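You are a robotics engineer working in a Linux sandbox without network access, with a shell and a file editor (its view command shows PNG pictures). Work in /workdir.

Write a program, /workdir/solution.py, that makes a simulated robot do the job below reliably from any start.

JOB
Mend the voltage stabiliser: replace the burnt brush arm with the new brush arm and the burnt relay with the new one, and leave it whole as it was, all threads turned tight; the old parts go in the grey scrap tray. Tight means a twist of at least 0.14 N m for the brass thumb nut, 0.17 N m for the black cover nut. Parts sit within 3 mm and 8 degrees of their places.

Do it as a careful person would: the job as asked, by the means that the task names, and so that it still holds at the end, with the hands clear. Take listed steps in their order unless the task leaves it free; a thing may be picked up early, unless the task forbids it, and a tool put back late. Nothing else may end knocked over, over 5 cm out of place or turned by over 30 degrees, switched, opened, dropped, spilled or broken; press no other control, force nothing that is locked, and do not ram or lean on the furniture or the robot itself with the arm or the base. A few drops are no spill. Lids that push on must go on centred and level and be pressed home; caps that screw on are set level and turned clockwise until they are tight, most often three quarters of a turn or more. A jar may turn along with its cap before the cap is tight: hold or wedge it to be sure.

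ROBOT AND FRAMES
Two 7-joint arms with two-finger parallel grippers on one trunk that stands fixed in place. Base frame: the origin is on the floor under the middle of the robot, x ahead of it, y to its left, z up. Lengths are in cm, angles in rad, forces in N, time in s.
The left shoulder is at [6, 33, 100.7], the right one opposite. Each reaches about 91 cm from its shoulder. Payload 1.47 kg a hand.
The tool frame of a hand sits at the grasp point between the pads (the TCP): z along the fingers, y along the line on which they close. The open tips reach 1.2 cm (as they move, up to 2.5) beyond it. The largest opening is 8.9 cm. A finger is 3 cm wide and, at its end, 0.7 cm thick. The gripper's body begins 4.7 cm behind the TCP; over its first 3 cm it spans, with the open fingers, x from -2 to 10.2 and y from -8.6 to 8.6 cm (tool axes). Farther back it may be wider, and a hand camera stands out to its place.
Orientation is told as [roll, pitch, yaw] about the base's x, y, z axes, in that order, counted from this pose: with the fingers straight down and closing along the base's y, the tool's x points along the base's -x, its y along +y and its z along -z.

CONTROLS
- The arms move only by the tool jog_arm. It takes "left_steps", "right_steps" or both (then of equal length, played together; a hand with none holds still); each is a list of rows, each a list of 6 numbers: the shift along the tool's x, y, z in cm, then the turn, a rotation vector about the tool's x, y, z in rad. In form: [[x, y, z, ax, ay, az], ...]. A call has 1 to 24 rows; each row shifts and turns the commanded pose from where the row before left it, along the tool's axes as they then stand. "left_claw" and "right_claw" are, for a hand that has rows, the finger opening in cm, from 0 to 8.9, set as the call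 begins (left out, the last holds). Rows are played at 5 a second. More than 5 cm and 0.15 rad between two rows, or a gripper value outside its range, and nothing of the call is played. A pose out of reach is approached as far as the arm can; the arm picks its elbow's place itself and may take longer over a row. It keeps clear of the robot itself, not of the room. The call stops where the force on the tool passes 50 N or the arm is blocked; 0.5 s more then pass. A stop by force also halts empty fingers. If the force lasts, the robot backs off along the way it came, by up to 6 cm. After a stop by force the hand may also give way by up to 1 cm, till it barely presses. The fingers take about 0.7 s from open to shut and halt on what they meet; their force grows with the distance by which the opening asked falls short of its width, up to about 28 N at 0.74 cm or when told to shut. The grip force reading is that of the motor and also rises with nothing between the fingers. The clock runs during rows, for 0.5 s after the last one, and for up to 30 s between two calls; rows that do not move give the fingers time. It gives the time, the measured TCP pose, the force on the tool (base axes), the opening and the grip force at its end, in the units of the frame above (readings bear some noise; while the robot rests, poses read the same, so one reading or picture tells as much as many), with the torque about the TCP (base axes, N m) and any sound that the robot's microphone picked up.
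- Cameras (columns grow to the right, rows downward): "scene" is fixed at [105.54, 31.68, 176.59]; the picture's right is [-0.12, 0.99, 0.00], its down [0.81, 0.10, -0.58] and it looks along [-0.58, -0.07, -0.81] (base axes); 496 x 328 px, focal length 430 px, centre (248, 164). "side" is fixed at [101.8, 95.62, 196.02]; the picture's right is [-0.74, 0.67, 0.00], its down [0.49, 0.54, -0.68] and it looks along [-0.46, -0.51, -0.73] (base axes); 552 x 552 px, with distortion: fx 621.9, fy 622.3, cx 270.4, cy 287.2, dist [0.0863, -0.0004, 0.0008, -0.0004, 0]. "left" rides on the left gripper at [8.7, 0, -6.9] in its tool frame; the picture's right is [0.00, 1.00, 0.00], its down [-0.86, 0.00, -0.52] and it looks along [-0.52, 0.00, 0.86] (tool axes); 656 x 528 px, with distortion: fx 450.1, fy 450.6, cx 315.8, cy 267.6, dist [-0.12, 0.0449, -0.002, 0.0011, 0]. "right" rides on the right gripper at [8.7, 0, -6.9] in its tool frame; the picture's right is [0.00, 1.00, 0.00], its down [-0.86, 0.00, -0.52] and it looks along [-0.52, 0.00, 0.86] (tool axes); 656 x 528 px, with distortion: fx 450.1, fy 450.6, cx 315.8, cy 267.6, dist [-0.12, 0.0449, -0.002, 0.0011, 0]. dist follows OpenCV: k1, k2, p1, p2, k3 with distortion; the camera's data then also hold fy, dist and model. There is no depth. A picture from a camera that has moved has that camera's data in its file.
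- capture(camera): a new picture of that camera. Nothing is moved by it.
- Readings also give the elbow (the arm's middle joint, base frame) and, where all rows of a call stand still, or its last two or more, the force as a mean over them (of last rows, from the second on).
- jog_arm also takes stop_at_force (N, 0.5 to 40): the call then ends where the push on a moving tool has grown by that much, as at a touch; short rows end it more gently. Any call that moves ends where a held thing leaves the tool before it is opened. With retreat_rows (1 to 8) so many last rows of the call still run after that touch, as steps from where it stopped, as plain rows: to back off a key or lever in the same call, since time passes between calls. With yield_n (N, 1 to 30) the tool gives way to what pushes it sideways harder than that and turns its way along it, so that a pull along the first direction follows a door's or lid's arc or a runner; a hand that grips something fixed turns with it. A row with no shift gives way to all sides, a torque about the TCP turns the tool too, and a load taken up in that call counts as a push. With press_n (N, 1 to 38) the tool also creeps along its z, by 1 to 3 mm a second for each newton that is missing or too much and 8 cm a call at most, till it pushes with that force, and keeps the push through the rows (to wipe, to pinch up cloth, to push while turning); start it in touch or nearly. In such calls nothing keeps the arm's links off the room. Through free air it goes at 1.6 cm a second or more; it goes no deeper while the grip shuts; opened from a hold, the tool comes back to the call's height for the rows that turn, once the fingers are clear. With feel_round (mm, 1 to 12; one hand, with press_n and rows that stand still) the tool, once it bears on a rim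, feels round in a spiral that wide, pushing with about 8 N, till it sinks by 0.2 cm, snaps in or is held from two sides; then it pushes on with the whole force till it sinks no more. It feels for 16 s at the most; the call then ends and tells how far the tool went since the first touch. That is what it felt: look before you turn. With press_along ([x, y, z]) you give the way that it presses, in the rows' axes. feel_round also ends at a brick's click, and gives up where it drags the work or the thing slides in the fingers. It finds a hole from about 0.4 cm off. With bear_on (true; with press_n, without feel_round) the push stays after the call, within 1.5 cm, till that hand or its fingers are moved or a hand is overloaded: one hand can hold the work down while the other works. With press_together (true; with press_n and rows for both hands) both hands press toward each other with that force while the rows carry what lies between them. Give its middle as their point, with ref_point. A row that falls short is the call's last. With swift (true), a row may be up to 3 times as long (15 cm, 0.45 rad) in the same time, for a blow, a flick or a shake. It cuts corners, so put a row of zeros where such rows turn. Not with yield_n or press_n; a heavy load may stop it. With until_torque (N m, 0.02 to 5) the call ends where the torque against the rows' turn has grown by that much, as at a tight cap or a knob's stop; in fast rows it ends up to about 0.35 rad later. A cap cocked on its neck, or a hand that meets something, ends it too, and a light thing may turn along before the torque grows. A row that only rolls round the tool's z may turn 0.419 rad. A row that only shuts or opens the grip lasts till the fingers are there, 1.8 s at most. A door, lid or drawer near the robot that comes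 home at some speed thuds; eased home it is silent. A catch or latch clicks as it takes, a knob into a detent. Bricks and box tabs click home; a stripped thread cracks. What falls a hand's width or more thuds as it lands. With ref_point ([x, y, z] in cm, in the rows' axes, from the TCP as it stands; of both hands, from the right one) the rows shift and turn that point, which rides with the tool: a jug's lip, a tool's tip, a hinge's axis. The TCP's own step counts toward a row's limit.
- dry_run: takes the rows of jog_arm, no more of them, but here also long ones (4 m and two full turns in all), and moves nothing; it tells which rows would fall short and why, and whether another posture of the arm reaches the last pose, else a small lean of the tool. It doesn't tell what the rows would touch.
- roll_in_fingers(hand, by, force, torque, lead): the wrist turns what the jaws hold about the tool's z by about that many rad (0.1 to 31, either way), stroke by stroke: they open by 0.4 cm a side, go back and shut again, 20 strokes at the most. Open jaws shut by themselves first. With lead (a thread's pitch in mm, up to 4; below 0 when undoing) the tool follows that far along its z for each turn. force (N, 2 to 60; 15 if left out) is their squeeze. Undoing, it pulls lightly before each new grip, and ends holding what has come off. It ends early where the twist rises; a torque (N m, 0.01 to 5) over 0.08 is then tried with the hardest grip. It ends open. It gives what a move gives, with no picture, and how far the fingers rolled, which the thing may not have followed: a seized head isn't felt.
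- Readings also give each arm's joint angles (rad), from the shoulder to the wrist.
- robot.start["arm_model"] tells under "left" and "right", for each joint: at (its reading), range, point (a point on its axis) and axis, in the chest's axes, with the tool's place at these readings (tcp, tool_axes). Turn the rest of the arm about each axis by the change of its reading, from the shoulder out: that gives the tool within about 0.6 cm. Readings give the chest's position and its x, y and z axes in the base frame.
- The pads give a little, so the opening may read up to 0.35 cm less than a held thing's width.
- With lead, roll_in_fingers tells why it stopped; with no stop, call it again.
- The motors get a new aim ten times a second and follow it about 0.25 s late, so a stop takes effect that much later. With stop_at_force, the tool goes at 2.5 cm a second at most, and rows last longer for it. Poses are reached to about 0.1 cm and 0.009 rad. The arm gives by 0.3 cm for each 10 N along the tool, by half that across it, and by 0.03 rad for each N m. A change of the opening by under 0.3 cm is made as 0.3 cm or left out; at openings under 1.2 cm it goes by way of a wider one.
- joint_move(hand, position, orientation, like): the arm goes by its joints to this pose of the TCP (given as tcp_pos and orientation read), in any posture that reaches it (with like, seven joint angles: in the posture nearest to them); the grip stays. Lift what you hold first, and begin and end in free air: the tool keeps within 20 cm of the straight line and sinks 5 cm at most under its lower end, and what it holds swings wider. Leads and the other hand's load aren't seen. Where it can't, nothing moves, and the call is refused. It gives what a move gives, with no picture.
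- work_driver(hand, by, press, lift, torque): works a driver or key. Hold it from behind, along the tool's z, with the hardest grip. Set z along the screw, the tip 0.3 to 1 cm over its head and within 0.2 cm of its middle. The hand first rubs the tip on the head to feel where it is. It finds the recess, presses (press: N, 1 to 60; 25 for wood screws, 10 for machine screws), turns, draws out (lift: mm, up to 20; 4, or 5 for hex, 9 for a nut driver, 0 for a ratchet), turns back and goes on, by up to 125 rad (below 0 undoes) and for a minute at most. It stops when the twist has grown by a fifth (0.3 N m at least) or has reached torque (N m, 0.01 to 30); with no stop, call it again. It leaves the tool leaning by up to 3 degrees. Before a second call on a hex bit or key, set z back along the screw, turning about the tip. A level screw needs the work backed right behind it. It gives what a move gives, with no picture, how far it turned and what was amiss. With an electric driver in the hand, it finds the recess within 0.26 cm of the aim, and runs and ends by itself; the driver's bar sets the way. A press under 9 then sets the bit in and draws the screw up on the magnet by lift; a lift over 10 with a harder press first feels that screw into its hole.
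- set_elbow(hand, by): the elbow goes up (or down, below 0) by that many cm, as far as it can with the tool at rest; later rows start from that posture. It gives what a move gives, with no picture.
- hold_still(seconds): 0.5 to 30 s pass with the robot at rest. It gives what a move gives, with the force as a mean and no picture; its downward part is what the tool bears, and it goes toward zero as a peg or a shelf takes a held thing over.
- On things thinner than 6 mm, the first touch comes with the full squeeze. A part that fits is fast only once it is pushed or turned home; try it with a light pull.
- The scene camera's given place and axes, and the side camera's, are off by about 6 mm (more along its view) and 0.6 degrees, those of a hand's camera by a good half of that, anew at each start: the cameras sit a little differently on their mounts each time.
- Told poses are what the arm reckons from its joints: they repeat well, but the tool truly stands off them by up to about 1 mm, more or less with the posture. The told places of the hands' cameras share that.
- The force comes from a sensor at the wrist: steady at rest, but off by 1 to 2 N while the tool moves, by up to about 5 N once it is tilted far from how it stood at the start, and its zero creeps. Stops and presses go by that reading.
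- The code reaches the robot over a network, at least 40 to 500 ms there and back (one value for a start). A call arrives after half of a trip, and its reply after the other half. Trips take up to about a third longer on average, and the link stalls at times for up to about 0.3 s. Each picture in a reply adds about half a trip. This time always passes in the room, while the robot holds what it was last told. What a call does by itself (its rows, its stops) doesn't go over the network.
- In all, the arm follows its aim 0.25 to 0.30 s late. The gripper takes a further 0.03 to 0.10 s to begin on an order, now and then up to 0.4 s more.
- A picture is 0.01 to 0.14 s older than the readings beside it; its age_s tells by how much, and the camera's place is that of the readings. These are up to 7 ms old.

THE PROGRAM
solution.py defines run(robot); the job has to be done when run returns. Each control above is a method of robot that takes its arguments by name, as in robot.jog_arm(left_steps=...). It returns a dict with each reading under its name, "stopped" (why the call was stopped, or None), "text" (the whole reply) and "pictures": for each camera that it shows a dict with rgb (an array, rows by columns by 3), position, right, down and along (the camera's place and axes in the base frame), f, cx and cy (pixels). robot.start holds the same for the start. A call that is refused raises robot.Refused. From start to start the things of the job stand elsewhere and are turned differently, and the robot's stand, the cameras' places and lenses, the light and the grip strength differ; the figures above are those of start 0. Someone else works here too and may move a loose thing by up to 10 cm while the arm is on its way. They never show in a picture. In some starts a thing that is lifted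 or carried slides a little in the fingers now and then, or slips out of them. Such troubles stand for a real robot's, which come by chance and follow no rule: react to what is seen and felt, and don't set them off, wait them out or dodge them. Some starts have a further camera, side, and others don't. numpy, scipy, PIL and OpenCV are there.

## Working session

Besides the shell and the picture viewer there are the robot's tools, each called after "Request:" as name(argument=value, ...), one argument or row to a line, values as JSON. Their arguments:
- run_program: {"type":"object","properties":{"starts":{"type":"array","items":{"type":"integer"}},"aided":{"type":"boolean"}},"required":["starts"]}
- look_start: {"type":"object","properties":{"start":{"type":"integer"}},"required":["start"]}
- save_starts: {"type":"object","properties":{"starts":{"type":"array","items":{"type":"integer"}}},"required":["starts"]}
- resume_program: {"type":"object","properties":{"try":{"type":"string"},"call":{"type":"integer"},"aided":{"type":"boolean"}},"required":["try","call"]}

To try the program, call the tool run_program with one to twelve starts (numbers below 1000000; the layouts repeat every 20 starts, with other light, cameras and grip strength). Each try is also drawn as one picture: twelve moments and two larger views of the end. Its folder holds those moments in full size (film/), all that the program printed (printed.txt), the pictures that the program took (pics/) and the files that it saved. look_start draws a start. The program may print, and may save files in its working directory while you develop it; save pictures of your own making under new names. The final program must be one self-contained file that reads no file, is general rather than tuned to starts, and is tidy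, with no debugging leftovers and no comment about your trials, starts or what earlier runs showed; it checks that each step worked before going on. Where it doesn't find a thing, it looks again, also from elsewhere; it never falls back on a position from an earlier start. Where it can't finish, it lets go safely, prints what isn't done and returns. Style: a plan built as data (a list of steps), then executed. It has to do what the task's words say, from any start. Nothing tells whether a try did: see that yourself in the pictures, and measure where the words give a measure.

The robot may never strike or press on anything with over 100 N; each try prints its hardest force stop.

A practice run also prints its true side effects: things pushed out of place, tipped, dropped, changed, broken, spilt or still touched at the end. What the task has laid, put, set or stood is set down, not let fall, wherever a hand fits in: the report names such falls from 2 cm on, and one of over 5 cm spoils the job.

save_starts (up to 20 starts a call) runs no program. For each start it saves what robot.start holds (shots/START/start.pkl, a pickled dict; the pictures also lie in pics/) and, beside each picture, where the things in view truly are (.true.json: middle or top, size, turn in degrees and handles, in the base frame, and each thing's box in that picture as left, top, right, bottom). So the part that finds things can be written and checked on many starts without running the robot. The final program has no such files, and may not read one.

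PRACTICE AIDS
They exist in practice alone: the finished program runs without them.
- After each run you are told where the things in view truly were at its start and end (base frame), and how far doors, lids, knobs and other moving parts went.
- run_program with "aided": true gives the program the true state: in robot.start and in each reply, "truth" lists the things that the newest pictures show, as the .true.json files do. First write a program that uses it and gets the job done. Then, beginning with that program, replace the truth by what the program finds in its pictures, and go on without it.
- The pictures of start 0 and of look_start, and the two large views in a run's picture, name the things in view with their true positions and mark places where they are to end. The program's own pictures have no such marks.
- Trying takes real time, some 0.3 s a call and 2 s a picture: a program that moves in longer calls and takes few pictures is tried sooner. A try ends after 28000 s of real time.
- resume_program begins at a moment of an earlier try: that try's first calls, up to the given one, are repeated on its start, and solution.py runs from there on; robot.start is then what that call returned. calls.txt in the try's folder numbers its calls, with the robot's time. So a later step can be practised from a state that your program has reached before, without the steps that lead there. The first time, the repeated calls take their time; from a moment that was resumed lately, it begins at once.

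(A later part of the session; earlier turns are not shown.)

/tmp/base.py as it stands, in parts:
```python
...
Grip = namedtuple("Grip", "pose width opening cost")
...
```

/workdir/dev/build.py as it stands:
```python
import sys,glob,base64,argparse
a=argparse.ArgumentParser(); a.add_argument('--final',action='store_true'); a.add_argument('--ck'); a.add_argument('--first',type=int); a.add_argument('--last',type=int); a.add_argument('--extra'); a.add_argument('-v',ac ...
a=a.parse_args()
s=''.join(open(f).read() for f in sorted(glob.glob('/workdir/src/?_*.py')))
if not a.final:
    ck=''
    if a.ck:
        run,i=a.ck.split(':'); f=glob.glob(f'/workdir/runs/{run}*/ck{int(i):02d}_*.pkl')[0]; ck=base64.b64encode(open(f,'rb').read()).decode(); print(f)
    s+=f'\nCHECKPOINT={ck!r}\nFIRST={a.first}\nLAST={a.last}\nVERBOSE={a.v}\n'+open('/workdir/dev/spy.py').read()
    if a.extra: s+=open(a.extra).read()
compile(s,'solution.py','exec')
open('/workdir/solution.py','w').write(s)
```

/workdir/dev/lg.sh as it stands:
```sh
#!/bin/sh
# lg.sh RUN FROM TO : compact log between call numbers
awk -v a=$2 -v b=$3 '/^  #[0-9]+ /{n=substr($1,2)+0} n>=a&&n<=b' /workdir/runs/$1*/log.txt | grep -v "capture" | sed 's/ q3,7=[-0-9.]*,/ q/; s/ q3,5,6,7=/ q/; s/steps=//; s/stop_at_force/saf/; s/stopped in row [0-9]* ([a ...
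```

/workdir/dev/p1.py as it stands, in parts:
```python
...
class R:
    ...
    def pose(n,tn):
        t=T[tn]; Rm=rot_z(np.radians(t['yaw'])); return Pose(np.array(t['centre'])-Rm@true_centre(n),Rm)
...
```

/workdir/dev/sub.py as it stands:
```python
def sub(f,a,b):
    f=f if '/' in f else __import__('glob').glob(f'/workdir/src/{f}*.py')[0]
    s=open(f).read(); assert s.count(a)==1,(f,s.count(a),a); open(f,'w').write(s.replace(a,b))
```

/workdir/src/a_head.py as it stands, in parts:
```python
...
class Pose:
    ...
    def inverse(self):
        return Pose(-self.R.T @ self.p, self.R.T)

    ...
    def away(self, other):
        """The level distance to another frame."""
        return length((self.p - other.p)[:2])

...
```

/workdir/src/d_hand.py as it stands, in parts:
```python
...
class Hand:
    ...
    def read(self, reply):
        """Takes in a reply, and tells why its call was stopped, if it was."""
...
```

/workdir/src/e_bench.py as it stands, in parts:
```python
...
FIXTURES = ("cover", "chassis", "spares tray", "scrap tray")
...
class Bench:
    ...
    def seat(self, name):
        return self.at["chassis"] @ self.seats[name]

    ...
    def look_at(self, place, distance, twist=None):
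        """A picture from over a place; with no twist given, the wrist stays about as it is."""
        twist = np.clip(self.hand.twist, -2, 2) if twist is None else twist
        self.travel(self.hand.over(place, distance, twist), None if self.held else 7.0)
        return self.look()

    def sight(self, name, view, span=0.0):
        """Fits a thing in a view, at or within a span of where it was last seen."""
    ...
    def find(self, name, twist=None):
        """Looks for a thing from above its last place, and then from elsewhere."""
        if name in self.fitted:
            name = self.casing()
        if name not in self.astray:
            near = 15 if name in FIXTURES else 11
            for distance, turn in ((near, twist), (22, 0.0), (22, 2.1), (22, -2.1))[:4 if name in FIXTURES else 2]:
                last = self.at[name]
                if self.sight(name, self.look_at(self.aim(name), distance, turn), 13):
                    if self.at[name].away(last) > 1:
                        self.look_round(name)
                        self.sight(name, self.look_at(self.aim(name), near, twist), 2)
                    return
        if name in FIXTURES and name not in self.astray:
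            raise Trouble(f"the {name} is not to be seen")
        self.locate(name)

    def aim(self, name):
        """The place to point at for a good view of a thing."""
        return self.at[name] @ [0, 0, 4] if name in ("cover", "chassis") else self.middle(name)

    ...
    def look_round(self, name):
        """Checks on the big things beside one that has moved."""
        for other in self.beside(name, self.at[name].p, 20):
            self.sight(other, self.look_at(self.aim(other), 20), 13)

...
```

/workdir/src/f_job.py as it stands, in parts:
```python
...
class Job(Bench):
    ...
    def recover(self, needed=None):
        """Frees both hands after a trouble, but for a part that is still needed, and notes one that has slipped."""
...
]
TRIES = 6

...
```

```bash
cd /workdir && sh dev/lg.sh 052_start406 530 680 180 | grep -v "match chassis\|cpu" | grep -v "match new relay n5" | head -150
```

```text
 #530 t967.2 travel>move 2:[0] claw=0.0 > p[65.1,-8.38,82.65] F[0.32,0.58,-0.62] Tz0.01 w2.12 q0.35,-0.2,1.2,-1.07 
TROUBLE the part slipped from the fingers @ travel>move>arrive>follow>jog>read
PRINT Trying again, because the part slipped from the fingers.
 #531 t968.5 recover 3:[0] > p[65.1,-8.38,82.65] F[0.36,0.55,-0.59] Tz0.0 w2.12 q0.35,-0.2,1.2,-1.07 
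 #532 t970.7 recover>feel 7:[0.19,0.45,-3.0] saf=15 > p[64.72,-8.12,85.67] F[0.2,0.5,-0.9] Tz0.0 w2.12 q0.36,-0.19,1.24,-1.06 
 #533 t973.1 present>travel 8:[-17.11,6.89,-4.15,0.11,0,-0.82] > p[53.88,7.92,87.55] F[0.4,0.8,-0.4] Tz-0.01 w2.12 q0.26,-0.02,0.73,-0.4 
 TRUE new relay 54.0 7.7 83.8 -51.0 1
 #535 t975.0 descend>travel 2:[0.06,-0.13,-0.01,0,0,0.01] > p[54.04,7.98,87.59] F[0.2,0.4,-0.5] Tz0.0 w2.12 q0.26,-0.01,0.72,-0.42 
 #536 t976.7 descend>feel 5:[-0.33,0.04,2.29,0,-0.01,-0.0] saf=7 > p[54.0,7.96,85.19] F[0.5,0.8,-0.6] Tz-0.01 w2.12 q0.26,-0.03,0.67,-0.4 
 TRUE new relay 54.1 7.7 81.5 -51.0 1
 match new relay n4 (54.10,7.73,81.17 y-50.7 t1.4) -> (54.37,7.40,80.90 y-50.7 t3.0) mid[54.31, 7.47, 82.55] g0.28
 match new relay n4 (54.10,7.73,81.17 y-50.7 t1.4) -> (54.37,7.40,80.90 y-50.7 t3.0) mid[54.31, 7.47, 82.55] g0.28
 GRASP new relay [-0.13 -0. 0.19] None None 
 #538 t978.5 present>tare 3:[0] > p[54.01,7.97,85.21] F[0.55,0.72,-0.53] Tz-0.01 w2.12 q0.26,-0.03,0.67,-0.4 
 #539 t979.8 present>feel 3:[-0.1,0.01,0.86] saf=4 > p[54.01,7.98,84.96] F[0.7,0.6,-1.3] Tz-0.01 w2.12 q0.25,-0.03,0.66,-0.4 STOP 
TROUBLE the new relay meets something above its seat @ _run_code><module>>run>attempt>plug_in>present
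PRINT Trying again, because the new relay meets something above its seat.
 #540 t981.1 recover 3:[0] > p[54.02,7.98,84.99] F[0.17,0.94,-0.27] Tz-0.01 w2.12 q0.25,-0.03,0.66,-0.4 
 #541 t983.3 recover>feel 7:[0.42,-0.01,-2.97] saf=15 > p[54.01,8.01,87.92] F[0.3,0.9,-0.6] Tz-0.02 w2.12 q0.26,-0.02,0.74,-0.41 
 #542 t986.6 descend>travel 12:[0.32,-14.78,2.21,0.17,0,-1.5] > p[57.74,23.88,85.77] F[0.4,0.9,0.1] Tz0.0 w2.12 q-0.03,-0.14,0.73,0.94 
 #543 t988.8 descend>feel 7:[-0.34,0.04,3.01,-0.01,0.01,0.01] saf=7 > p[57.81,23.79,82.73] F[0.1,1.0,-0.2] Tz-0.01 w2.12 q-0.03,-0.15,0.64,0.95 
 #544 t990.1 set_down>tare 3:[0] > p[57.81,23.8,82.74] F[0.26,0.84,-0.22] Tz0.0 w2.12 q-0.03,-0.15,0.64,0.95 
 #545 t992.0 set_down>feel 6:[-0.17,-0.07,1.69] saf=4 > p[57.82,23.85,81.74] F[0.2,0.6,0.4] Tz0.01 w2.12 q-0.03,-0.16,0.62,0.96 STOP 
 #546 t993.2 let_go>claw 1:[0] claw=3.2 > p[57.82,23.85,81.73] F[0.36,0.74,-0.04] Tz0.0 w3.2 q-0.03,-0.16,0.62,0.96 
 #547 t994.4 travel>move 2:[0.18,0,-1.25] > p[57.81,23.83,83.03] F[0.5,0.6,0.0] Tz0.0 w3.2 q-0.03,-0.15,0.65,0.95 
 #548 t995.9 travel>move 4:[0.61,0,-4.31] > p[57.78,23.88,87.4] F[0.2,0.5,-0.1] Tz0.0 w3.2 q-0.03,-0.14,0.76,0.93 
 #549 t998.2 look_at>travel 8:[-11.04,6.62,-8.44,-0.01,-0.14,0.1] claw=7.0 > p[51.75,11.91,94.89] F[0.9,0.5,-0.4] Tz0.01 w7.0 q0.1,-0.01,1.07,0.96 
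 TRUE new relay 58.0 23.9 78.0 36.0 0
 #551 t1001.2 look_at>travel 7:[10.86,-8.27,-4.06,0,0,0.2] claw=7.0 > p[58.05,24.12,99.01] F[0.0,0.7,-0.3] Tz0.01 w7.0 q-0.0,-0.0,1.21,0.5 
 #553 t1005.5 look_at>travel 16:[0.03,0,0.08,0,0,2.0] claw=7.0 > p[58.04,24.08,98.83] F[0.3,0.6,-0.4] Tz0.01 w7.0 q0.15,-0.03,1.21,-1.48 
 #555 t1011.4 look_at>travel 24:[-0.01,0.05,-0.07,0,0,-3.31] claw=7.0 > p[58.0,24.09,98.86] F[0.6,1.0,-0.4] Tz0.01 w7.0 q-0.09,0.02,1.2,1.79 
 #556 t1013.4 look_at>travel 6:[-0.01,-0.01,-0.01,0,0,-0.69] claw=7.0 > p[58.02,24.08,98.81] F[0.3,0.8,-0.1] Tz0.01 w7.0 q-0.14,0.03,1.2,2.48 
 match cover n5 (57.01,37.96,75.13 y-173.4 t0.0) -> (56.89,37.89,75.13 y-173.4 t0.0) mid[56.89, 37.89, 86.03] g0.92
 match new relay n18 (58.00,23.96,76.48 y40.0 t0.0) -> (58.03,23.83,76.73 y36.0 t0.3) mid[58.02, 23.83, 78.38] g0.89
 #558 t1017.4 look_at>travel 5:[-0.09,-0.09,8.44] claw=7.0 > p[58.05,24.04,90.39] F[0.4,0.5,-0.2] Tz0.01 w7.0 q-0.13,0.04,0.98,2.47 
 #560 t1021.7 look_at>travel 16:[-0.07,-0.02,0.01,0,0,2.0] claw=7.0 > p[58.02,23.95,90.39] F[0.4,0.7,0.1] Tz0.01 w7.0 q0.08,-0.03,0.98,0.52 
 #562 t1026.0 look_at>travel 16:[0.04,0,0,0,0,2.0] claw=7.0 > p[57.95,23.91,90.43] F[0.2,0.5,0.1] Tz0.01 w7.0 q0.29,-0.09,0.98,-1.44 
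 #564 t1031.3 descend>travel 18:[-0.38,0.44,5.67,0.1,0.04,-2.3] claw=3.2 > p[57.82,23.7,84.71] F[0.5,0.6,0.0] Tz0.0 w3.2 q-0.01,-0.15,0.69,0.95 
 #565 t1032.8 descend>feel 3:[-0.15,-0.03,1.02] saf=7 > p[57.76,23.8,83.63] F[0.7,0.5,0.1] Tz0.01 w3.2 q-0.01,-0.16,0.68,0.95 
 TRUE new relay 66.1 25.5 77.0 -43.0 90
 #567 t1034.3 travel>move 2:[0.14,-0.01,-1.05] > p[57.76,23.76,84.67] F[0.6,0.6,-0.2] Tz0.01 w3.2 q-0.01,-0.16,0.7,0.95 
 #568 t1035.7 look_at>travel 3:[0.87,-0.04,-4.59,0,-0.14,-0.16] claw=7.0 > p[58.07,24.05,89.38] F[0.6,0.8,-0.2] Tz0.01 w7.0 q0.0,0.0,0.95,0.94 
 match new relay n6 (65.76,25.44,76.69 y45.7 t0.0) -> (65.76,25.75,76.69 y46.8 t0.0) mid[65.76, 25.75, 78.34] g0.30
 #570 t1039.5 look_at>travel 8:[-0.05,0.11,-10.97,0,0,0.95] claw=7.0 > p[58.12,23.94,100.36] F[0.3,0.9,-0.6] Tz0.01 w7.0 q0.09,-0.02,1.25,0.01 
 match new relay n6 (65.76,24.91,76.69 y45.7 t0.0) -> (65.55,25.05,76.69 y46.5 t0.0) mid[65.55, 25.05, 78.34] g0.56
 #572 t1043.2 look_at>travel 7:[-2.02,-13.91,1.2,0,0,-0.28] claw=7.0 > p[56.83,37.98,99.21] F[0.8,0.7,0.0] Tz0.01 w7.0 q-0.05,0.0,1.19,0.0 
 match cover n5 (56.89,37.89,75.13 y-173.4 t0.0) -> (56.93,37.95,75.13 y-173.3 t0.0) mid[56.93, 37.95, 86.03] g0.97
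 #574 t1046.5 look_at>travel 11:[-1.41,26.09,-0.8,0,0,0.53] claw=7.0 > p[51.91,11.96,99.99] F[0.5,1.0,-0.3] Tz0.01 w7.0 q0.22,-0.02,1.22,0.02 
 #576 t1049.5 look_at>travel 9:[9.31,-16.48,10.62,0,0,-0.31] claw=7.0 > p[65.66,25.12,89.32] F[0.4,0.8,-0.1] Tz0.01 w7.0 q0.07,-0.04,1.06,0.04 
 match new relay n6 (66.62,25.05,76.69 y46.5 t0.0) -> (66.55,25.08,76.69 y47.7 t0.0) mid[66.55, 25.08, 78.34] g0.48
TROUBLE the new relay is no longer where it was @ attempt>plug_in>present>fetch_for_seat>take>reach
PRINT Trying again, because the new relay is no longer where it was.
 #578 t1051.4 recover 3:[0] > p[65.66,25.11,89.35] F[0.65,0.73,-0.14] Tz0.01 w7.0 q0.07,-0.04,1.06,0.04 
 #579 t1053.5 recover>feel 7:[0.01,-0.01,-3.0] saf=15 > p[65.64,25.16,92.36] F[0.7,0.5,-0.1] Tz0.0 w7.0 q0.07,-0.04,1.14,0.04 
 #580 t1055.9 look_at>travel 8:[-10.35,15.99,-2.58,0,0,0.28] claw=7.0 > p[51.76,11.94,94.96] F[0.5,0.6,-0.2] Tz0.0 w7.0 q0.21,-0.03,1.08,0.05 
 #582 t1058.9 look_at>travel 9:[9.97,-16.21,5.55,0,0,-0.32] claw=7.0 > p[65.66,25.21,89.36] F[0.5,0.9,-0.3] Tz0.01 w7.0 q0.06,-0.03,1.07,0.07 
 match new relay n6 (66.62,25.05,76.69 y46.5 t0.0) -> (66.53,25.08,76.69 y-132.2 t0.0) mid[66.53, 25.08, 78.34] g0.50
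 #584 t1062.9 descend>travel 8:[0.33,0.5,4.71,0.06,0.12,-0.91] claw=3.2 > p[66.38,25.02,84.7] F[0.6,0.8,-0.1] Tz0.01 w3.2 q-0.14,-0.06,0.84,1.03 
 #585 t1064.3 descend>feel 3:[-0.17,0.01,1.05] saf=7 > p[66.38,24.99,83.64] F[0.7,0.5,0.4] Tz0.01 w3.2 q-0.14,-0.06,0.82,1.03 
 #587 t1065.8 travel>move 2:[0.15,0,-1.05] > p[66.35,24.91,84.68] F[0.5,1.2,-0.2] Tz0.0 w3.2 q-0.14,-0.06,0.84,1.03 
 #588 t1067.2 look_at>travel 3:[0.85,0,-4.6,0.01,-0.14,-0.08] claw=7.0 > p[66.57,25.21,89.39] F[0.4,0.7,-0.4] Tz0.01 w7.0 q-0.11,0.07,1.09,0.99 
 match new relay n6 (66.54,25.61,76.69 y47.3 t0.0) -> (66.25,25.59,76.69 y137.3 t0.0) mid[66.25, 25.59, 78.34] g0.39
 #590 t1071.5 look_at>travel 9:[-0.02,0.03,-11.01,0,0,1.03] claw=7.0 > p[66.64,25.21,100.43] F[0.4,0.6,-0.5] Tz0.0 w7.0 q0.05,-0.03,1.37,0.01 
 match new relay n6 (66.27,25.08,76.69 y47.3 t0.0) -> (66.54,25.27,76.69 y45.6 t0.0) mid[66.54, 25.27, 78.34] g0.34
 #592 t1074.4 look_at>travel 2:[0,0.05,1.48,0,0,-0.01] claw=7.0 > p[66.55,25.16,98.92] F[0.9,0.9,-0.3] Tz0.01 w7.0 q0.05,-0.03,1.33,0.02 
 #594 t1078.7 look_at>travel 16:[0.01,-0.06,-0.05,0,0,2.0] claw=7.0 > p[66.58,25.21,98.92] F[0.5,1.2,-0.4] Tz0.01 w7.0 q0.35,-0.17,1.35,-1.9 
 #596 t1084.6 look_at>travel 24:[0,0.02,-0.03,0,0,-3.31] claw=7.0 > p[66.62,25.16,98.9] F[0.3,0.9,-0.2] Tz0.01 w7.0 q-0.15,0.07,1.34,1.28 
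 #597 t1086.6 look_at>travel 6:[-0.01,0,-0.01,0,0,-0.69] claw=7.0 > p[66.56,25.19,98.85] F[0.8,1.1,-0.4] Tz0.0 w7.0 q-0.26,0.13,1.33,1.94 
 match new relay n18 (65.74,25.08,75.13 y50.0 t0.0) -> (64.74,23.98,76.96 y137.0 t88.0) mid[65.86, 25.19, 77.02] g0.78
 #599 t1090.8 look_at>travel 5:[0.35,-0.62,9.82] claw=7.0 > p[65.82,25.29,89.09] F[0.6,1.0,0.1] Tz0.01 w7.0 q-0.25,0.14,1.07,1.92 
 #601 t1095.1 look_at>travel 16:[0.03,0.03,0.06,0,0,2.0] claw=7.0 > p[65.93,25.32,89.04] F[0.5,0.5,-0.2] Tz0.01 w7.0 q0.08,-0.05,1.06,0.04 
 #603 t1099.4 look_at>travel 16:[0.02,0.01,0.01,0,0,2.0] claw=7.0 > p[65.91,25.29,89.06] F[0.5,0.4,-0.3] Tz0.01 w7.0 q0.42,-0.25,1.09,-1.85 
TROUBLE the new relay is no longer where it was @ attempt>plug_in>present>fetch_for_seat>take>reach
PRINT Trying again, because the new relay is no longer where it was.
 #605 t1101.7 recover 3:[0] > p[65.89,25.29,89.05] F[0.54,0.51,-0.14] Tz0.01 w7.0 q0.42,-0.25,1.09,-1.85 
 #606 t1103.8 recover>feel 7:[0.01,0.01,-3.0] saf=15 > p[65.89,25.31,92.09] F[0.7,0.4,-0.4] Tz0.01 w7.0 q0.43,-0.23,1.16,-1.86 
 #607 t1106.4 look_at>travel 9:[19.08,3.62,-2.84,0,0,0.17] claw=7.0 > p[51.69,12.1,94.93] F[0.6,0.6,0.0] Tz0.0 w7.0 q0.59,-0.09,1.07,-1.79 
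 #609 t1109.4 look_at>travel 9:[-18.62,-4.88,6.91,0,0,-0.37] claw=7.0 > p[65.82,25.33,88.07] F[0.4,0.5,0.0] Tz0.01 w7.0 q0.39,-0.23,1.06,-1.66 
 #611 t1125.0 descend>travel 21:[0.07,0.03,5.05,0,0,-2.75] claw=3.9 > p[65.86,25.22,83.07] F[0.5,0.6,-0.1] Tz0.01 w3.88 q-0.11,0.08,0.93,0.9 
 #612 t1126.2 descend>feel 2:[0.01,0,0.99] saf=7 > p[65.89,25.22,82.1] F[0.1,0.6,-0.4] Tz0.01 w3.88 q-0.11,0.08,0.91,0.91 
 #614 t1127.7 reach>move 2:[0.06,-0.04,0,0,0,0.01] > p[65.89,25.36,81.99] F[0.6,0.3,0.3] Tz0.01 w3.88 q-0.11,0.08,0.91,0.89 
 #615 t1130.1 reach>feel 8:[-0.05,0.05,3.09] saf=6 > p[65.93,25.25,78.93] F[0.4,0.7,0.1] Tz0.01 w3.88 q-0.1,0.08,0.84,0.89 
 #616 t1131.2 shut_on>claw 1:[0] claw=0.0 > p[65.94,25.25,78.96] F[0.47,0.64,-0.01] Tz0.01 w2.8 q-0.11,0.08,0.84,0.89 
 TRUE new relay 66.1 25.4 77.1 -43.0 90
 match new relay n4 (67.04,26.32,76.97 y-43.4 t90.1) -> (67.02,26.30,76.90 y-43.4 t88.7) mid[65.89, 25.1, 76.94] g0.78
 #618 t1133.2 lift_out>feel 4:[0,0,-1.2] saf=9 > p[65.87,25.25,80.11] F[0.7,0.8,-0.4] Tz0.01 w2.8 q-0.11,0.08,0.87,0.89 
 #619 t1144.7 travel>move 3:[0,0,-1.67] > p[65.9,25.22,81.79] F[0.4,0.7,-0.3] Tz0.0 w2.8 q-0.11,0.08,0.9,0.89 
 #620 t1147.9 descend>travel 12:[0.68,-1.77,-0.34,0,0,-1.47] > p[64.01,26.12,82.15] F[0.6,0.6,-0.4] Tz0.0 w2.8 q-0.39,0.27,0.89,2.22 
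 #621 t1149.0 descend>feel 2:[0,0.03,0.98] saf=7 > p[64.05,26.11,81.14] F[0.5,0.5,-0.3] Tz0.01 w2.8 q-0.39,0.28,0.87,2.22 
 #622 t1150.4 set_down>tare 3:[0] > p[64.07,26.11,81.17] F[0.5,0.62,-0.23] Tz0.01 w2.8 q-0.39,0.28,0.88,2.22 
 #623 t1152.3 set_down>feel 6:[0.04,-0.01,1.7] saf=4 > p[63.99,26.16,79.47] F[0.2,0.6,-0.4] Tz0.01 w2.8 q-0.34,0.27,0.84,2.23 
 #624 t1154.0 set_down>feel 24:[-0.04,0.02,2.8] saf=3.0 > p[64.01,26.17,79.31] F[0.2,0.4,0.7] Tz0.01 w2.8 q-0.34,0.27,0.83,2.23 STOP 
 #625 t1155.1 let_go>claw 1:[0] claw=3.9 > p[64.02,26.17,79.31] F[0.49,0.5,0.18] Tz0.01 w3.88 q-0.34,0.27,0.83,2.23 
 #626 t1156.7 travel>move 4:[0,-0.01,-3.62] > p[63.94,26.21,82.95] F[0.5,0.8,-0.1] Tz0.0 w3.88 q-0.36,0.24,0.91,2.25 
 #627 t1160.5 look_at>travel 15:[-0.02,0.04,-15.98,0,0,1.9] claw=7.0 > p[64.03,26.13,98.86] F[0.4,0.9,-0.2] Tz0.0 w7.0 q-0.09,0.04,1.27,0.47 
 TRUE new relay 63.8 26.4 77.0 41.0 90
 #629 t1164.8 look_at>travel 16:[-0.01,-0.02,-0.08,0,0,2.0] claw=7.0 > p[64.03,26.09,99.05] F[0.5,0.8,0.0] Tz0.01 w7.0 q0.18,-0.07,1.29,-1.46 
 #631 t1170.7 look_at>travel 24:[-0.02,-0.02,0.08,0,0,-3.31] claw=7.0 > p[64.02,26.14,99.07] F[0.6,0.8,0.1] Tz0.0 w7.0 q-0.25,0.1,1.29,1.75 
 #632 t1172.6 look_at>travel 6:[0.01,0,0.02,0,0,-0.69] claw=7.0 > p[64.07,26.14,99.02] F[0.4,0.6,0.1] Tz0.0 w7.0 q-0.34,0.14,1.29,2.41 
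 match cover n5 (56.93,37.95,75.13 y-173.3 t0.0) -> (56.90,37.92,75.13 y-173.2 t0.0) mid[56.9, 37.92, 86.03] g0.77
 match new relay n18 (63.97,26.04,75.98 y130.0 t0.0) -> (62.93,27.30,76.93 y41.0 t89.7) mid[64.02, 26.06, 76.94] g0.88
 #634 t1176.4 look_at>travel 5:[0.08,-0.02,10.08] claw=7.0 > p[63.92,26.22,88.95] F[0.4,1.2,0.3] Tz0.01 w7.0 q-0.33,0.17,1.04,2.39 
 #636 t1180.7 look_at>travel 16:[-0.03,0.06,-0.02,0,0,2.0] claw=7.0 > p[63.98,26.18,88.93] F[0.6,0.7,-0.3] Tz0.01 w7.0 q-0.01,0.0,1.02,0.5 
 #638 t1185.0 look_at>travel 16:[0.06,-0.05,0,0,0,2.0] claw=7.0 > p[64.13,26.16,88.93] F[0.7,0.6,-0.1] Tz0.01 w7.0 q0.31,-0.16,1.03,-1.4 
 #640 t1197.1 descend>travel 24:[-0.04,0.03,5.12,0,0,-3.35] claw=3.9 > p[64.14,26.18,83.86] F[0.7,0.5,0.2] Tz0.01 w3.88 q-0.25,0.15,0.92,1.75 
 #641 t1198.8 descend>travel 5:[0,-0.01,0.85,0,0,-0.56] claw=3.9 > p[64.09,26.11,82.99] F[0.6,0.7,-0.1] Tz0.01 w3.88 q-0.34,0.23,0.9,2.26 
 #642 t1200.0 descend>feel 2:[0.02,-0.03,0.86] saf=7 > p[64.07,26.2,82.18] F[0.6,0.6,0.3] Tz0.01 w3.88 q-0.34,0.24,0.89,2.25 
 #644 t1201.5 reach>move 2:[-0.02,-0.02,0] > p[64.11,26.12,82.19] F[0.6,0.7,-0.1] Tz0.01 w3.88 q-0.34,0.23,0.9,2.26 
 #645 t1204.1 reach>feel 9:[0.06,0,3.27,0,-0.01,0.0] saf=6 > p[64.0,26.2,78.89] F[0.8,0.8,0.2] Tz0.01 w3.88 q-0.32,0.26,0.82,2.24 
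 #646 t1205.0 reach>settle 1:[-0.06,0.03,-0.03] > p[64.08,26.14,78.94] F[0.6,0.9,0.1] Tz0.01 w3.88 q-0.32,0.26,0.82,2.24 
 #647 t1206.2 shut_on>claw 1:[0] claw=0.0 > p[64.07,26.12,78.91] F[0.57,0.86,0.11] Tz0.01 w2.8 q-0.32,0.26,0.82,2.23 
 TRUE new relay 63.8 26.4 77.1 41.0 90
 match new relay n4 (65.12,24.78,76.97 y40.6 t90.1) -> (65.14,24.76,76.99 y40.6 t92.8) mid[64.07, 26.01, 76.91] g0.79
 #649 t1208.1 lift_out>feel 4:[0,0,-1.2] saf=9 > p[64.03,26.17,80.12] F[0.5,0.8,-0.6] Tz0.0 w2.8 q-0.33,0.25,0.84,2.24 
 #650 t1211.4 travel>move 3:[0,0,-2.02] > p[64.02,26.21,82.18] F[0.5,0.7,-0.7] Tz0.0 w2.8 q-0.34,0.24,0.89,2.24 
 #651 t1217.0 descend>travel 24:[-13.35,3.18,-6.74,0,0,3.32] > p[50.35,7.96,88.97] F[0.7,0.9,-0.5] Tz0.01 w2.8 q0.21,-0.06,0.92,-0.48 
 #652 t1219.7 descend>travel 10:[6.52,4.7,2.44,0,0,1.25] > p[45.08,1.07,86.59] F[0.6,0.9,-0.4] Tz0.01 w2.8 q0.4,-0.12,0.85,-1.52 
 #653 t1222.7 descend>feel 11:[-0.04,0.11,5.47,0,-0.01,0.0] saf=7 > p[45.07,1.19,81.07] F[0.6,0.8,-0.3] Tz0.01 w2.8 q0.37,-0.2,0.73,-1.46 
 #654 t1224.0 set_down>tare 3:[0] > p[45.06,1.19,81.08] F[0.67,0.95,-0.44] Tz0.01 w2.8 q0.37,-0.2,0.73,-1.46 
 #655 t1225.9 set_down>feel 6:[0.06,0,1.66] saf=4 > p[45.06,1.2,79.45] F[0.9,0.8,-0.2] Tz0.01 w2.8 q0.36,-0.22,0.68,-1.45 
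 #656 t1228.1 set_down>feel 24:[0.05,0,2.83] saf=3.0 > p[45.04,1.2,78.86] F[0.5,0.9,0.2] Tz0.02 w2.8 q0.36,-0.23,0.67,-1.44 STOP 
 #657 t1229.2 let_go>claw 1:[0] claw=3.9 > p[45.03,1.21,78.86] F[0.67,0.88,0.07] Tz0.01 w3.88 q0.36,-0.23,0.67,-1.44 
 #658 t1230.6 travel>move 3:[-0.01,-0.01,-2.58] > p[45.0,1.18,81.45] F[0.5,0.7,-0.2] Tz0.0 w3.88 q0.38,-0.19,0.73,-1.46 
 #659 t1233.1 look_at>travel 9:[0,-0.04,-17.49,0,0,-1.1] claw=7.0 > p[45.05,1.15,98.99] F[0.5,0.9,-0.2] Tz0.0 w7.0 q0.32,-0.04,1.19,-0.48 
 TRUE new relay 44.7 0.8 77.0 139.0 90
 #661 t1237.5 look_at>travel 16:[0.02,-0.04,0.06,0,0,1.99] claw=7.0 > p[45.12,1.19,99.01] F[0.5,0.9,-0.3] Tz0.0 w7.0 q0.41,-0.04,1.19,-2.47 
 #663 t1243.4 look_at>travel 24:[0.02,0.06,0.05,0,0,-3.31] claw=7.0 > p[45.1,1.18,98.98] F[0.5,0.8,-0.2] Tz0.01 w7.0 q0.27,-0.03,1.19,0.83 
 #664 t1245.3 look_at>travel 6:[-0.02,0,0.01,0,0,-0.69] claw=7.0 > p[45.07,1.15,98.97] F[0.7,0.9,-0.2] Tz0.01 w7.0 q0.24,-0.03,1.19,1.52 
 match new relay n18 (45.02,1.05,76.03 y50.0 t0.0) -> (46.10,2.27,77.05 y-40.9 t88.5) mid[45.02, 1.03, 77.1] g0.85
 #666 t1249.7 look_at>travel 5:[0,0.01,9.85,0,0,0.01] claw=7.0 > p[45.08,1.18,89.1] F[0.6,0.9,-0.2] Tz0.01 w7.0 q0.23,-0.06,0.93,1.53 
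 #668 t1254.0 look_at>travel 16:[-0.01,0.05,0.01,0,0,2.0] claw=7.0 > p[45.09,1.15,89.14] F[0.8,0.9,-0.1] Tz0.01 w7.0 q0.42,-0.11,0.93,-0.42 
 #670 t1258.3 look_at>travel 16:[0.07,-0.02,0.06,0,0,2.0] claw=7.0 > p[45.04,1.11,89.13] F[0.9,0.8,-0.3] Tz0.0 w7.0 q0.64,-0.18,0.92,-2.37 
 #672 t1267.0 descend>travel 8:[0.06,0.04,6.67,0,0,-0.9] claw=3.9 > p[44.97,1.15,82.48] F[0.7,0.8,-0.2] Tz0.0 w3.88 q0.47,-0.22,0.77,-1.44 
 #673 t1267.9 descend>feel 1:[0,-0.04,0.4,0.01,0,-0.0] saf=7 > p[44.96,1.13,82.04] F[1.0,1.2,0.0] Tz0.01 w3.88 q0.47,-0.23,0.75,-1.44 
 #675 t1269.5 reach>move 2:[-0.05,0,0] > p[45.07,1.13,82.09] F[1.1,0.9,0.0] Tz0.01 w3.88 q0.47,-0.23,0.75,-1.44 
 #676 t1272.0 reach>feel 9:[0.01,0.08,3.23] saf=6 > p[44.95,1.18,78.88] F[1.1,1.0,-0.1] Tz0.01 w3.88 q0.44,-0.29,0.68,-1.4 
 #677 t1273.2 shut_on>claw 1:[0] claw=0.0 > p[44.95,1.19,78.89] F[0.84,1.06,0.09] Tz0.01 w2.8 q0.44,-0.29,0.68,-1.4 
 TRUE new relay 44.7 0.9 77.1 139.0 90
 match new relay n4 (43.86,-0.14,76.88 y139.2 t89.8) -> (43.86,-0.13,76.83 y139.2 t88.1) mid[44.94, 1.12, 76.89] g0.76
 #679 t1275.1 lift_out>feel 4:[0,0,-1.2] saf=9 > p[45.01,1.16,80.06] F[0.9,1.0,-0.5] Tz-0.01 w2.8 q0.45,-0.27,0.71,-1.41 
 #680 t1280.5 travel>move 2:[-0.01,0,-1.73] > p[44.97,1.18,81.79] F[0.9,1.2,-0.2] Tz0.0 w2.8 q0.47,-0.24,0.75,-1.43 
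```

```bash
cd /workdir && sh dev/lg.sh 052_start406 745 780 170 | grep -v "match\|cpu\|look_at" | tail -32; cat > /tmp/e2.py <<'EOF'
exec(open('/workdir/dev/sub.py').read())
sub('e_bench','''                if self.sight(name, self.look_at(self.aim(name), distance, turn), 13):
                    if self.at[name].away(last) > 1:
                        self.look_round(name)
                        self.sight(name, self.look_at(self.aim(name), near, twist), 2)
                    return
''','''                if self.sight(name, self.look_at(self.aim(name), distance, turn), 13):
                    if self.at[name].away(last) <= 1:
                        return
                    self.look_round(name)
                    if self.sight(name, self.look_at(self.aim(name), near, twist), 2) or name in FIXTURES:
                        return
                    break
''')
sub('f_job','TRIES = 6','TRIES = 8')
EOF
python /tmp/e2.py; cat > /tmp/x.py <<'EOF'

def before(job):
    h = job.left
    h.read(job.robot.hold_still(seconds=0.5))
    job.held = "new relay"; job.grasp = h.pose.inverse() @ job.seat("new relay"); job.grip = Grip(job.grasp.inverse(), 2.1, 3.2, 0); h.load = 2.1
    job.recover("new relay")
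EOF
python dev/build.py --ck 051_start406:13 --last 14 --extra /tmp/x.py
```

```text
 #750 t1426.1 plug_in>press 2:[0] press_n=8 press_along=[-0.0, -0.0, 1.0] feel_round=2 > p[53.7,7.42,83.15] F[0.03,3.23,7.05] Tz0.1 w2.8 q-0.11,0.05,0.81,-2.0 the left to
 #751 t1427.7 plug_in>ease_off 4:[-0.02,0.05,-0.26] > p[53.72,7.45,83.15] F[-0.34,0.79,4.63] Tz-0.04 w2.8 q-0.11,0.06,0.81,-2.0 
 #752 t1429.2 plug_in>ease_off 4:[0.03,0.01,-0.17] > p[53.71,7.45,83.15] F[3.22,-0.06,0.87] Tz-0.03 w2.8 q-0.11,0.06,0.81,-2.0 
 #753 t1430.8 plug_in>ease_off 4:[-0.03,-0.06,-0.01] > p[53.71,7.45,83.15] F[3.39,-0.09,0.79] Tz-0.02 w2.8 q-0.11,0.06,0.81,-2.0 
 #754 t1432.3 plug_in>bear 4:[-0.03,-0.06,0.2] > p[53.73,7.45,83.15] F[-1.0,1.72,5.69] Tz0.02 w2.8 q-0.11,0.06,0.81,-2.0 
 #755 t1433.9 plug_in>bear 4:[0.03,0.05,0.2] > p[53.72,7.45,83.15] F[-1.29,1.33,8.55] Tz0.03 w2.8 q-0.11,0.06,0.81,-2.0 
 #756 t1435.4 plug_in>bear 4:[0.04,0.05,0.2] > p[53.7,7.44,83.15] F[-1.72,2.64,11.72] Tz0.01 w2.8 q-0.11,0.06,0.81,-2.0 
 #757 t1437.0 plug_in>bear 4:[0.01,0.07,0.2] > p[53.69,7.44,83.14] F[-1.5,2.12,14.3] Tz0.02 w2.8 q-0.11,0.06,0.8,-2.0 
 #758 t1438.5 plug_in>bear 4:[0.01,0.06,0.2] > p[53.71,7.44,83.14] F[-3.01,3.08,17.6] Tz0.02 w2.8 q-0.11,0.06,0.81,-2.0 
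 #759 t1440.0 plug_in>bear 4:[0.04,0.11,0.2] > p[53.69,7.46,83.13] F[-1.91,1.6,19.6] Tz0.03 w2.8 q-0.1,0.06,0.8,-2.0 
 #760 t1441.6 plug_in>bear 4:[0.04,0.04,0.2] > p[53.71,7.46,83.09] F[-1.85,2.32,21.94] Tz0.03 w2.8 q-0.11,0.06,0.81,-2.0 
 #761 t1443.1 plug_in>bear 4:[0.04,0.06,0.2] > p[53.7,7.47,82.76] F[1.05,0.58,18.37] Tz0.0 w2.8 q-0.1,0.06,0.79,-2.0 heard: snap
 #762 t1444.7 plug_in>bear 4:[0.01,-0.03,0.2] > p[53.73,7.45,82.75] F[-2.37,2.73,23.09] Tz0.1 w2.8 q-0.1,0.06,0.81,-2.0 
 #763 t1446.2 plug_in>bear 4:[0.05,0.09,0.2] > p[53.72,7.45,82.75] F[-1.48,2.91,25.65] Tz0.06 w2.8 q-0.1,0.06,0.8,-2.0 
 #764 t1447.7 plug_in>bear 4:[0.02,0.08,0.2] > p[53.72,7.45,82.74] F[-1.46,2.61,28.14] Tz0.0 w2.8 q-0.1,0.06,0.79,-2.0 
 #765 t1449.3 plug_in>bear 4:[0.02,0.07,0.2] > p[53.71,7.46,82.73] F[-0.24,2.64,30.55] Tz0.02 w2.8 q-0.1,0.06,0.79,-2.0 
 #766 t1450.9 plug_in>bear 4:[0,0.04,0.2] > p[53.72,7.46,82.73] F[-2.09,3.65,34.21] Tz0.01 w2.8 q-0.1,0.06,0.79,-2.0 
 #767 t1452.4 plug_in>bear 4:[0.02,0.1,0.2] > p[53.72,7.45,82.71] F[-2.28,3.29,36.66] Tz-0.01 w2.8 q-0.1,0.06,0.8,-2.0 
 #768 t1453.5 plug_in>relax 2:[-0.28,-0.72,-2.37,0.02,-0.02,-0.0] > p[53.71,7.46,82.72] F[3.3,-0.5,1.8] Tz0.03 w2.8 q-0.1,0.05,0.79,-2.0 
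 #769 t1455.1 plug_in>ease_off 4:[-0.02,-0.07,-0.05] > p[53.72,7.46,82.72] F[1.49,0.95,2.75] Tz0.0 w2.8 q-0.1,0.05,0.8,-2.0 
 #770 t1456.6 plug_in>ease_off 4:[-0.01,-0.01,-0.09] > p[53.72,7.46,82.72] F[1.89,0.62,0.55] Tz0.01 w2.8 q-0.1,0.05,0.8,-2.0 
 #771 t1458.1 plug_in>feel 10:[0,-0.01,-0.8] saf=4 > p[53.72,7.46,82.72] F[0.8,1.0,-0.5] Tz0.01 w2.8 q-0.1,0.05,0.8,-2.0 STOP 
 #772 t1459.2 let_go>claw 1:[0] claw=3.9 > p[53.72,7.45,82.72] F[0.82,0.87,-0.17] Tz0.02 w3.88 q-0.1,0.05,0.8,-2.0 
 #773 t1460.8 travel>move 4:[-0.01,-0.03,-4.29] > p[53.76,7.41,87.08] F[0.5,0.8,-0.3] Tz0.01 w3.88 q-0.09,0.04,0.9,-1.99 
 #774 t1464.2 descend>travel 13:[-0.38,-0.26,-2.38,-0.01,0,-1.57] claw=0.0 > p[54.11,7.79,89.41] F[0.8,0.8,-0.3] Tz0.01 w0.0 q-0.27,0.1,0.99,-0.47 
 #775 t1466.1 descend>feel 6:[0,0.01,2.6,0.01,0,0.0] saf=7 > p[54.09,7.82,86.77] F[0.7,0.9,-0.4] Tz0.02 w0.0 q-0.31,0.13,0.91,-0.49 
 #776 t1469.0 touch>feel 18:[0.03,0.02,3.56] saf=3 > p[54.09,7.86,85.05] F[0.9,0.3,0.3] Tz0.02 w0.0 q-0.3,0.14,0.87,-0.5 STOP 
 #777 t1470.2 touch>move 2:[0,0,-0.5] > p[54.1,7.77,85.53] F[0.7,0.8,-0.1] Tz0.02 w0.0 q-0.3,0.14,0.88,-0.49 
 #778 t1473.0 touch>feel 15:[-0.07,-0.05,0.88] saf=3 > p[54.09,7.78,85.06] F[0.9,0.6,0.6] Tz0.01 w0.0 q-0.3,0.14,0.87,-0.49 STOP 
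 PROUD new relay 0.05
STEP 14 end call 778 t1473.0 level 75.93
 #779 t1474.2 hold_still seconds=0.5 > p[54.09,7.78,85.06] F[0.7,0.73,0.13] Tz0.01 w0.0 q-0.3,0.14,0.87,-0.49 
/workdir/runs/051_start406/ck13_515.pkl
```

Request:
resume_program(
  try="051_start406",
  call=558,
  aided=true,
)

```text
start 406: the program ran to its end; ended at 1228 s after 105 calls; force stops 0; side effects: vs relay is still touched; picture: runs/053_start406/film.png
truly, at the start (base frame, cm): voltage stabiliser middle [51.7, 12.0, 81.1], turned -51.0 degrees; new brush arm middle [59.0, -7.9, 77.6], turned -98.0 degrees; red steel cover middle [51.7, 12.0, 82.4], turned -51.0 degrees; new relay middle [65.0, -8.7, 78.9], turned -98.0 degrees; black cover nut middle [59.2, 9.1, 85.8], turned -51.0 degrees; black cover nut middle [44.2, 14.9, 85.8], turned -51.0 degrees; scrap top [66.5, -24.5, 76.4], turned -105.0 degrees; green spares tray middle [62.0, -8.2, 76.8], turned -98.0 degrees
truly, at the end (base frame, cm): voltage stabiliser middle [51.0, 11.4, 81.1], turned -54.0 degrees; new brush arm middle [50.8, 12.4, 81.8], turned -54.0 degrees; red steel cover middle [57.0, 38.0, 81.6], turned 7.0 degrees; new relay middle [53.2, 7.0, 80.6], turned -55.0 degrees; brass thumb nut middle [49.8, 13.7, 83.3], turned -46.0 degrees; black cover nut middle [47.1, -4.9, 76.8], turned -116.0 degrees; black cover nut middle [64.9, 20.1, 76.8], turned 35.0 degrees; burnt brush arm middle [66.6, -23.3, 77.0], turned -44.0 degrees; burnt relay middle [65.9, -27.9, 77.4], turned 46.0 degrees; scrap top [66.6, -24.6, 76.4], turned -105.0 degrees; green spares tray middle [62.0, -8.2, 76.8], turned -98.0 degrees; grey scrap tray middle [66.6, -24.6, 77.4], turned -105.0 degrees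; soldering iron cord middle [82.1, 28.5, 76.7]; large screwdriver middle [91.0, 33.5, 77.1], turned -15.0 degrees; steel parts dish middle [87.0, -18.0, 77.0], turned -90.0 degrees; white solvent dish middle [79.0, -29.0, 77.7], turned -90.0 degrees
truly, parts that move: nipper handle turns from 0 (shut) to 30 (open) degrees: 29.8 at the start, 29.8 to 29.8 on the way, 29.8 at the end
calls 620 time 1227.8
```

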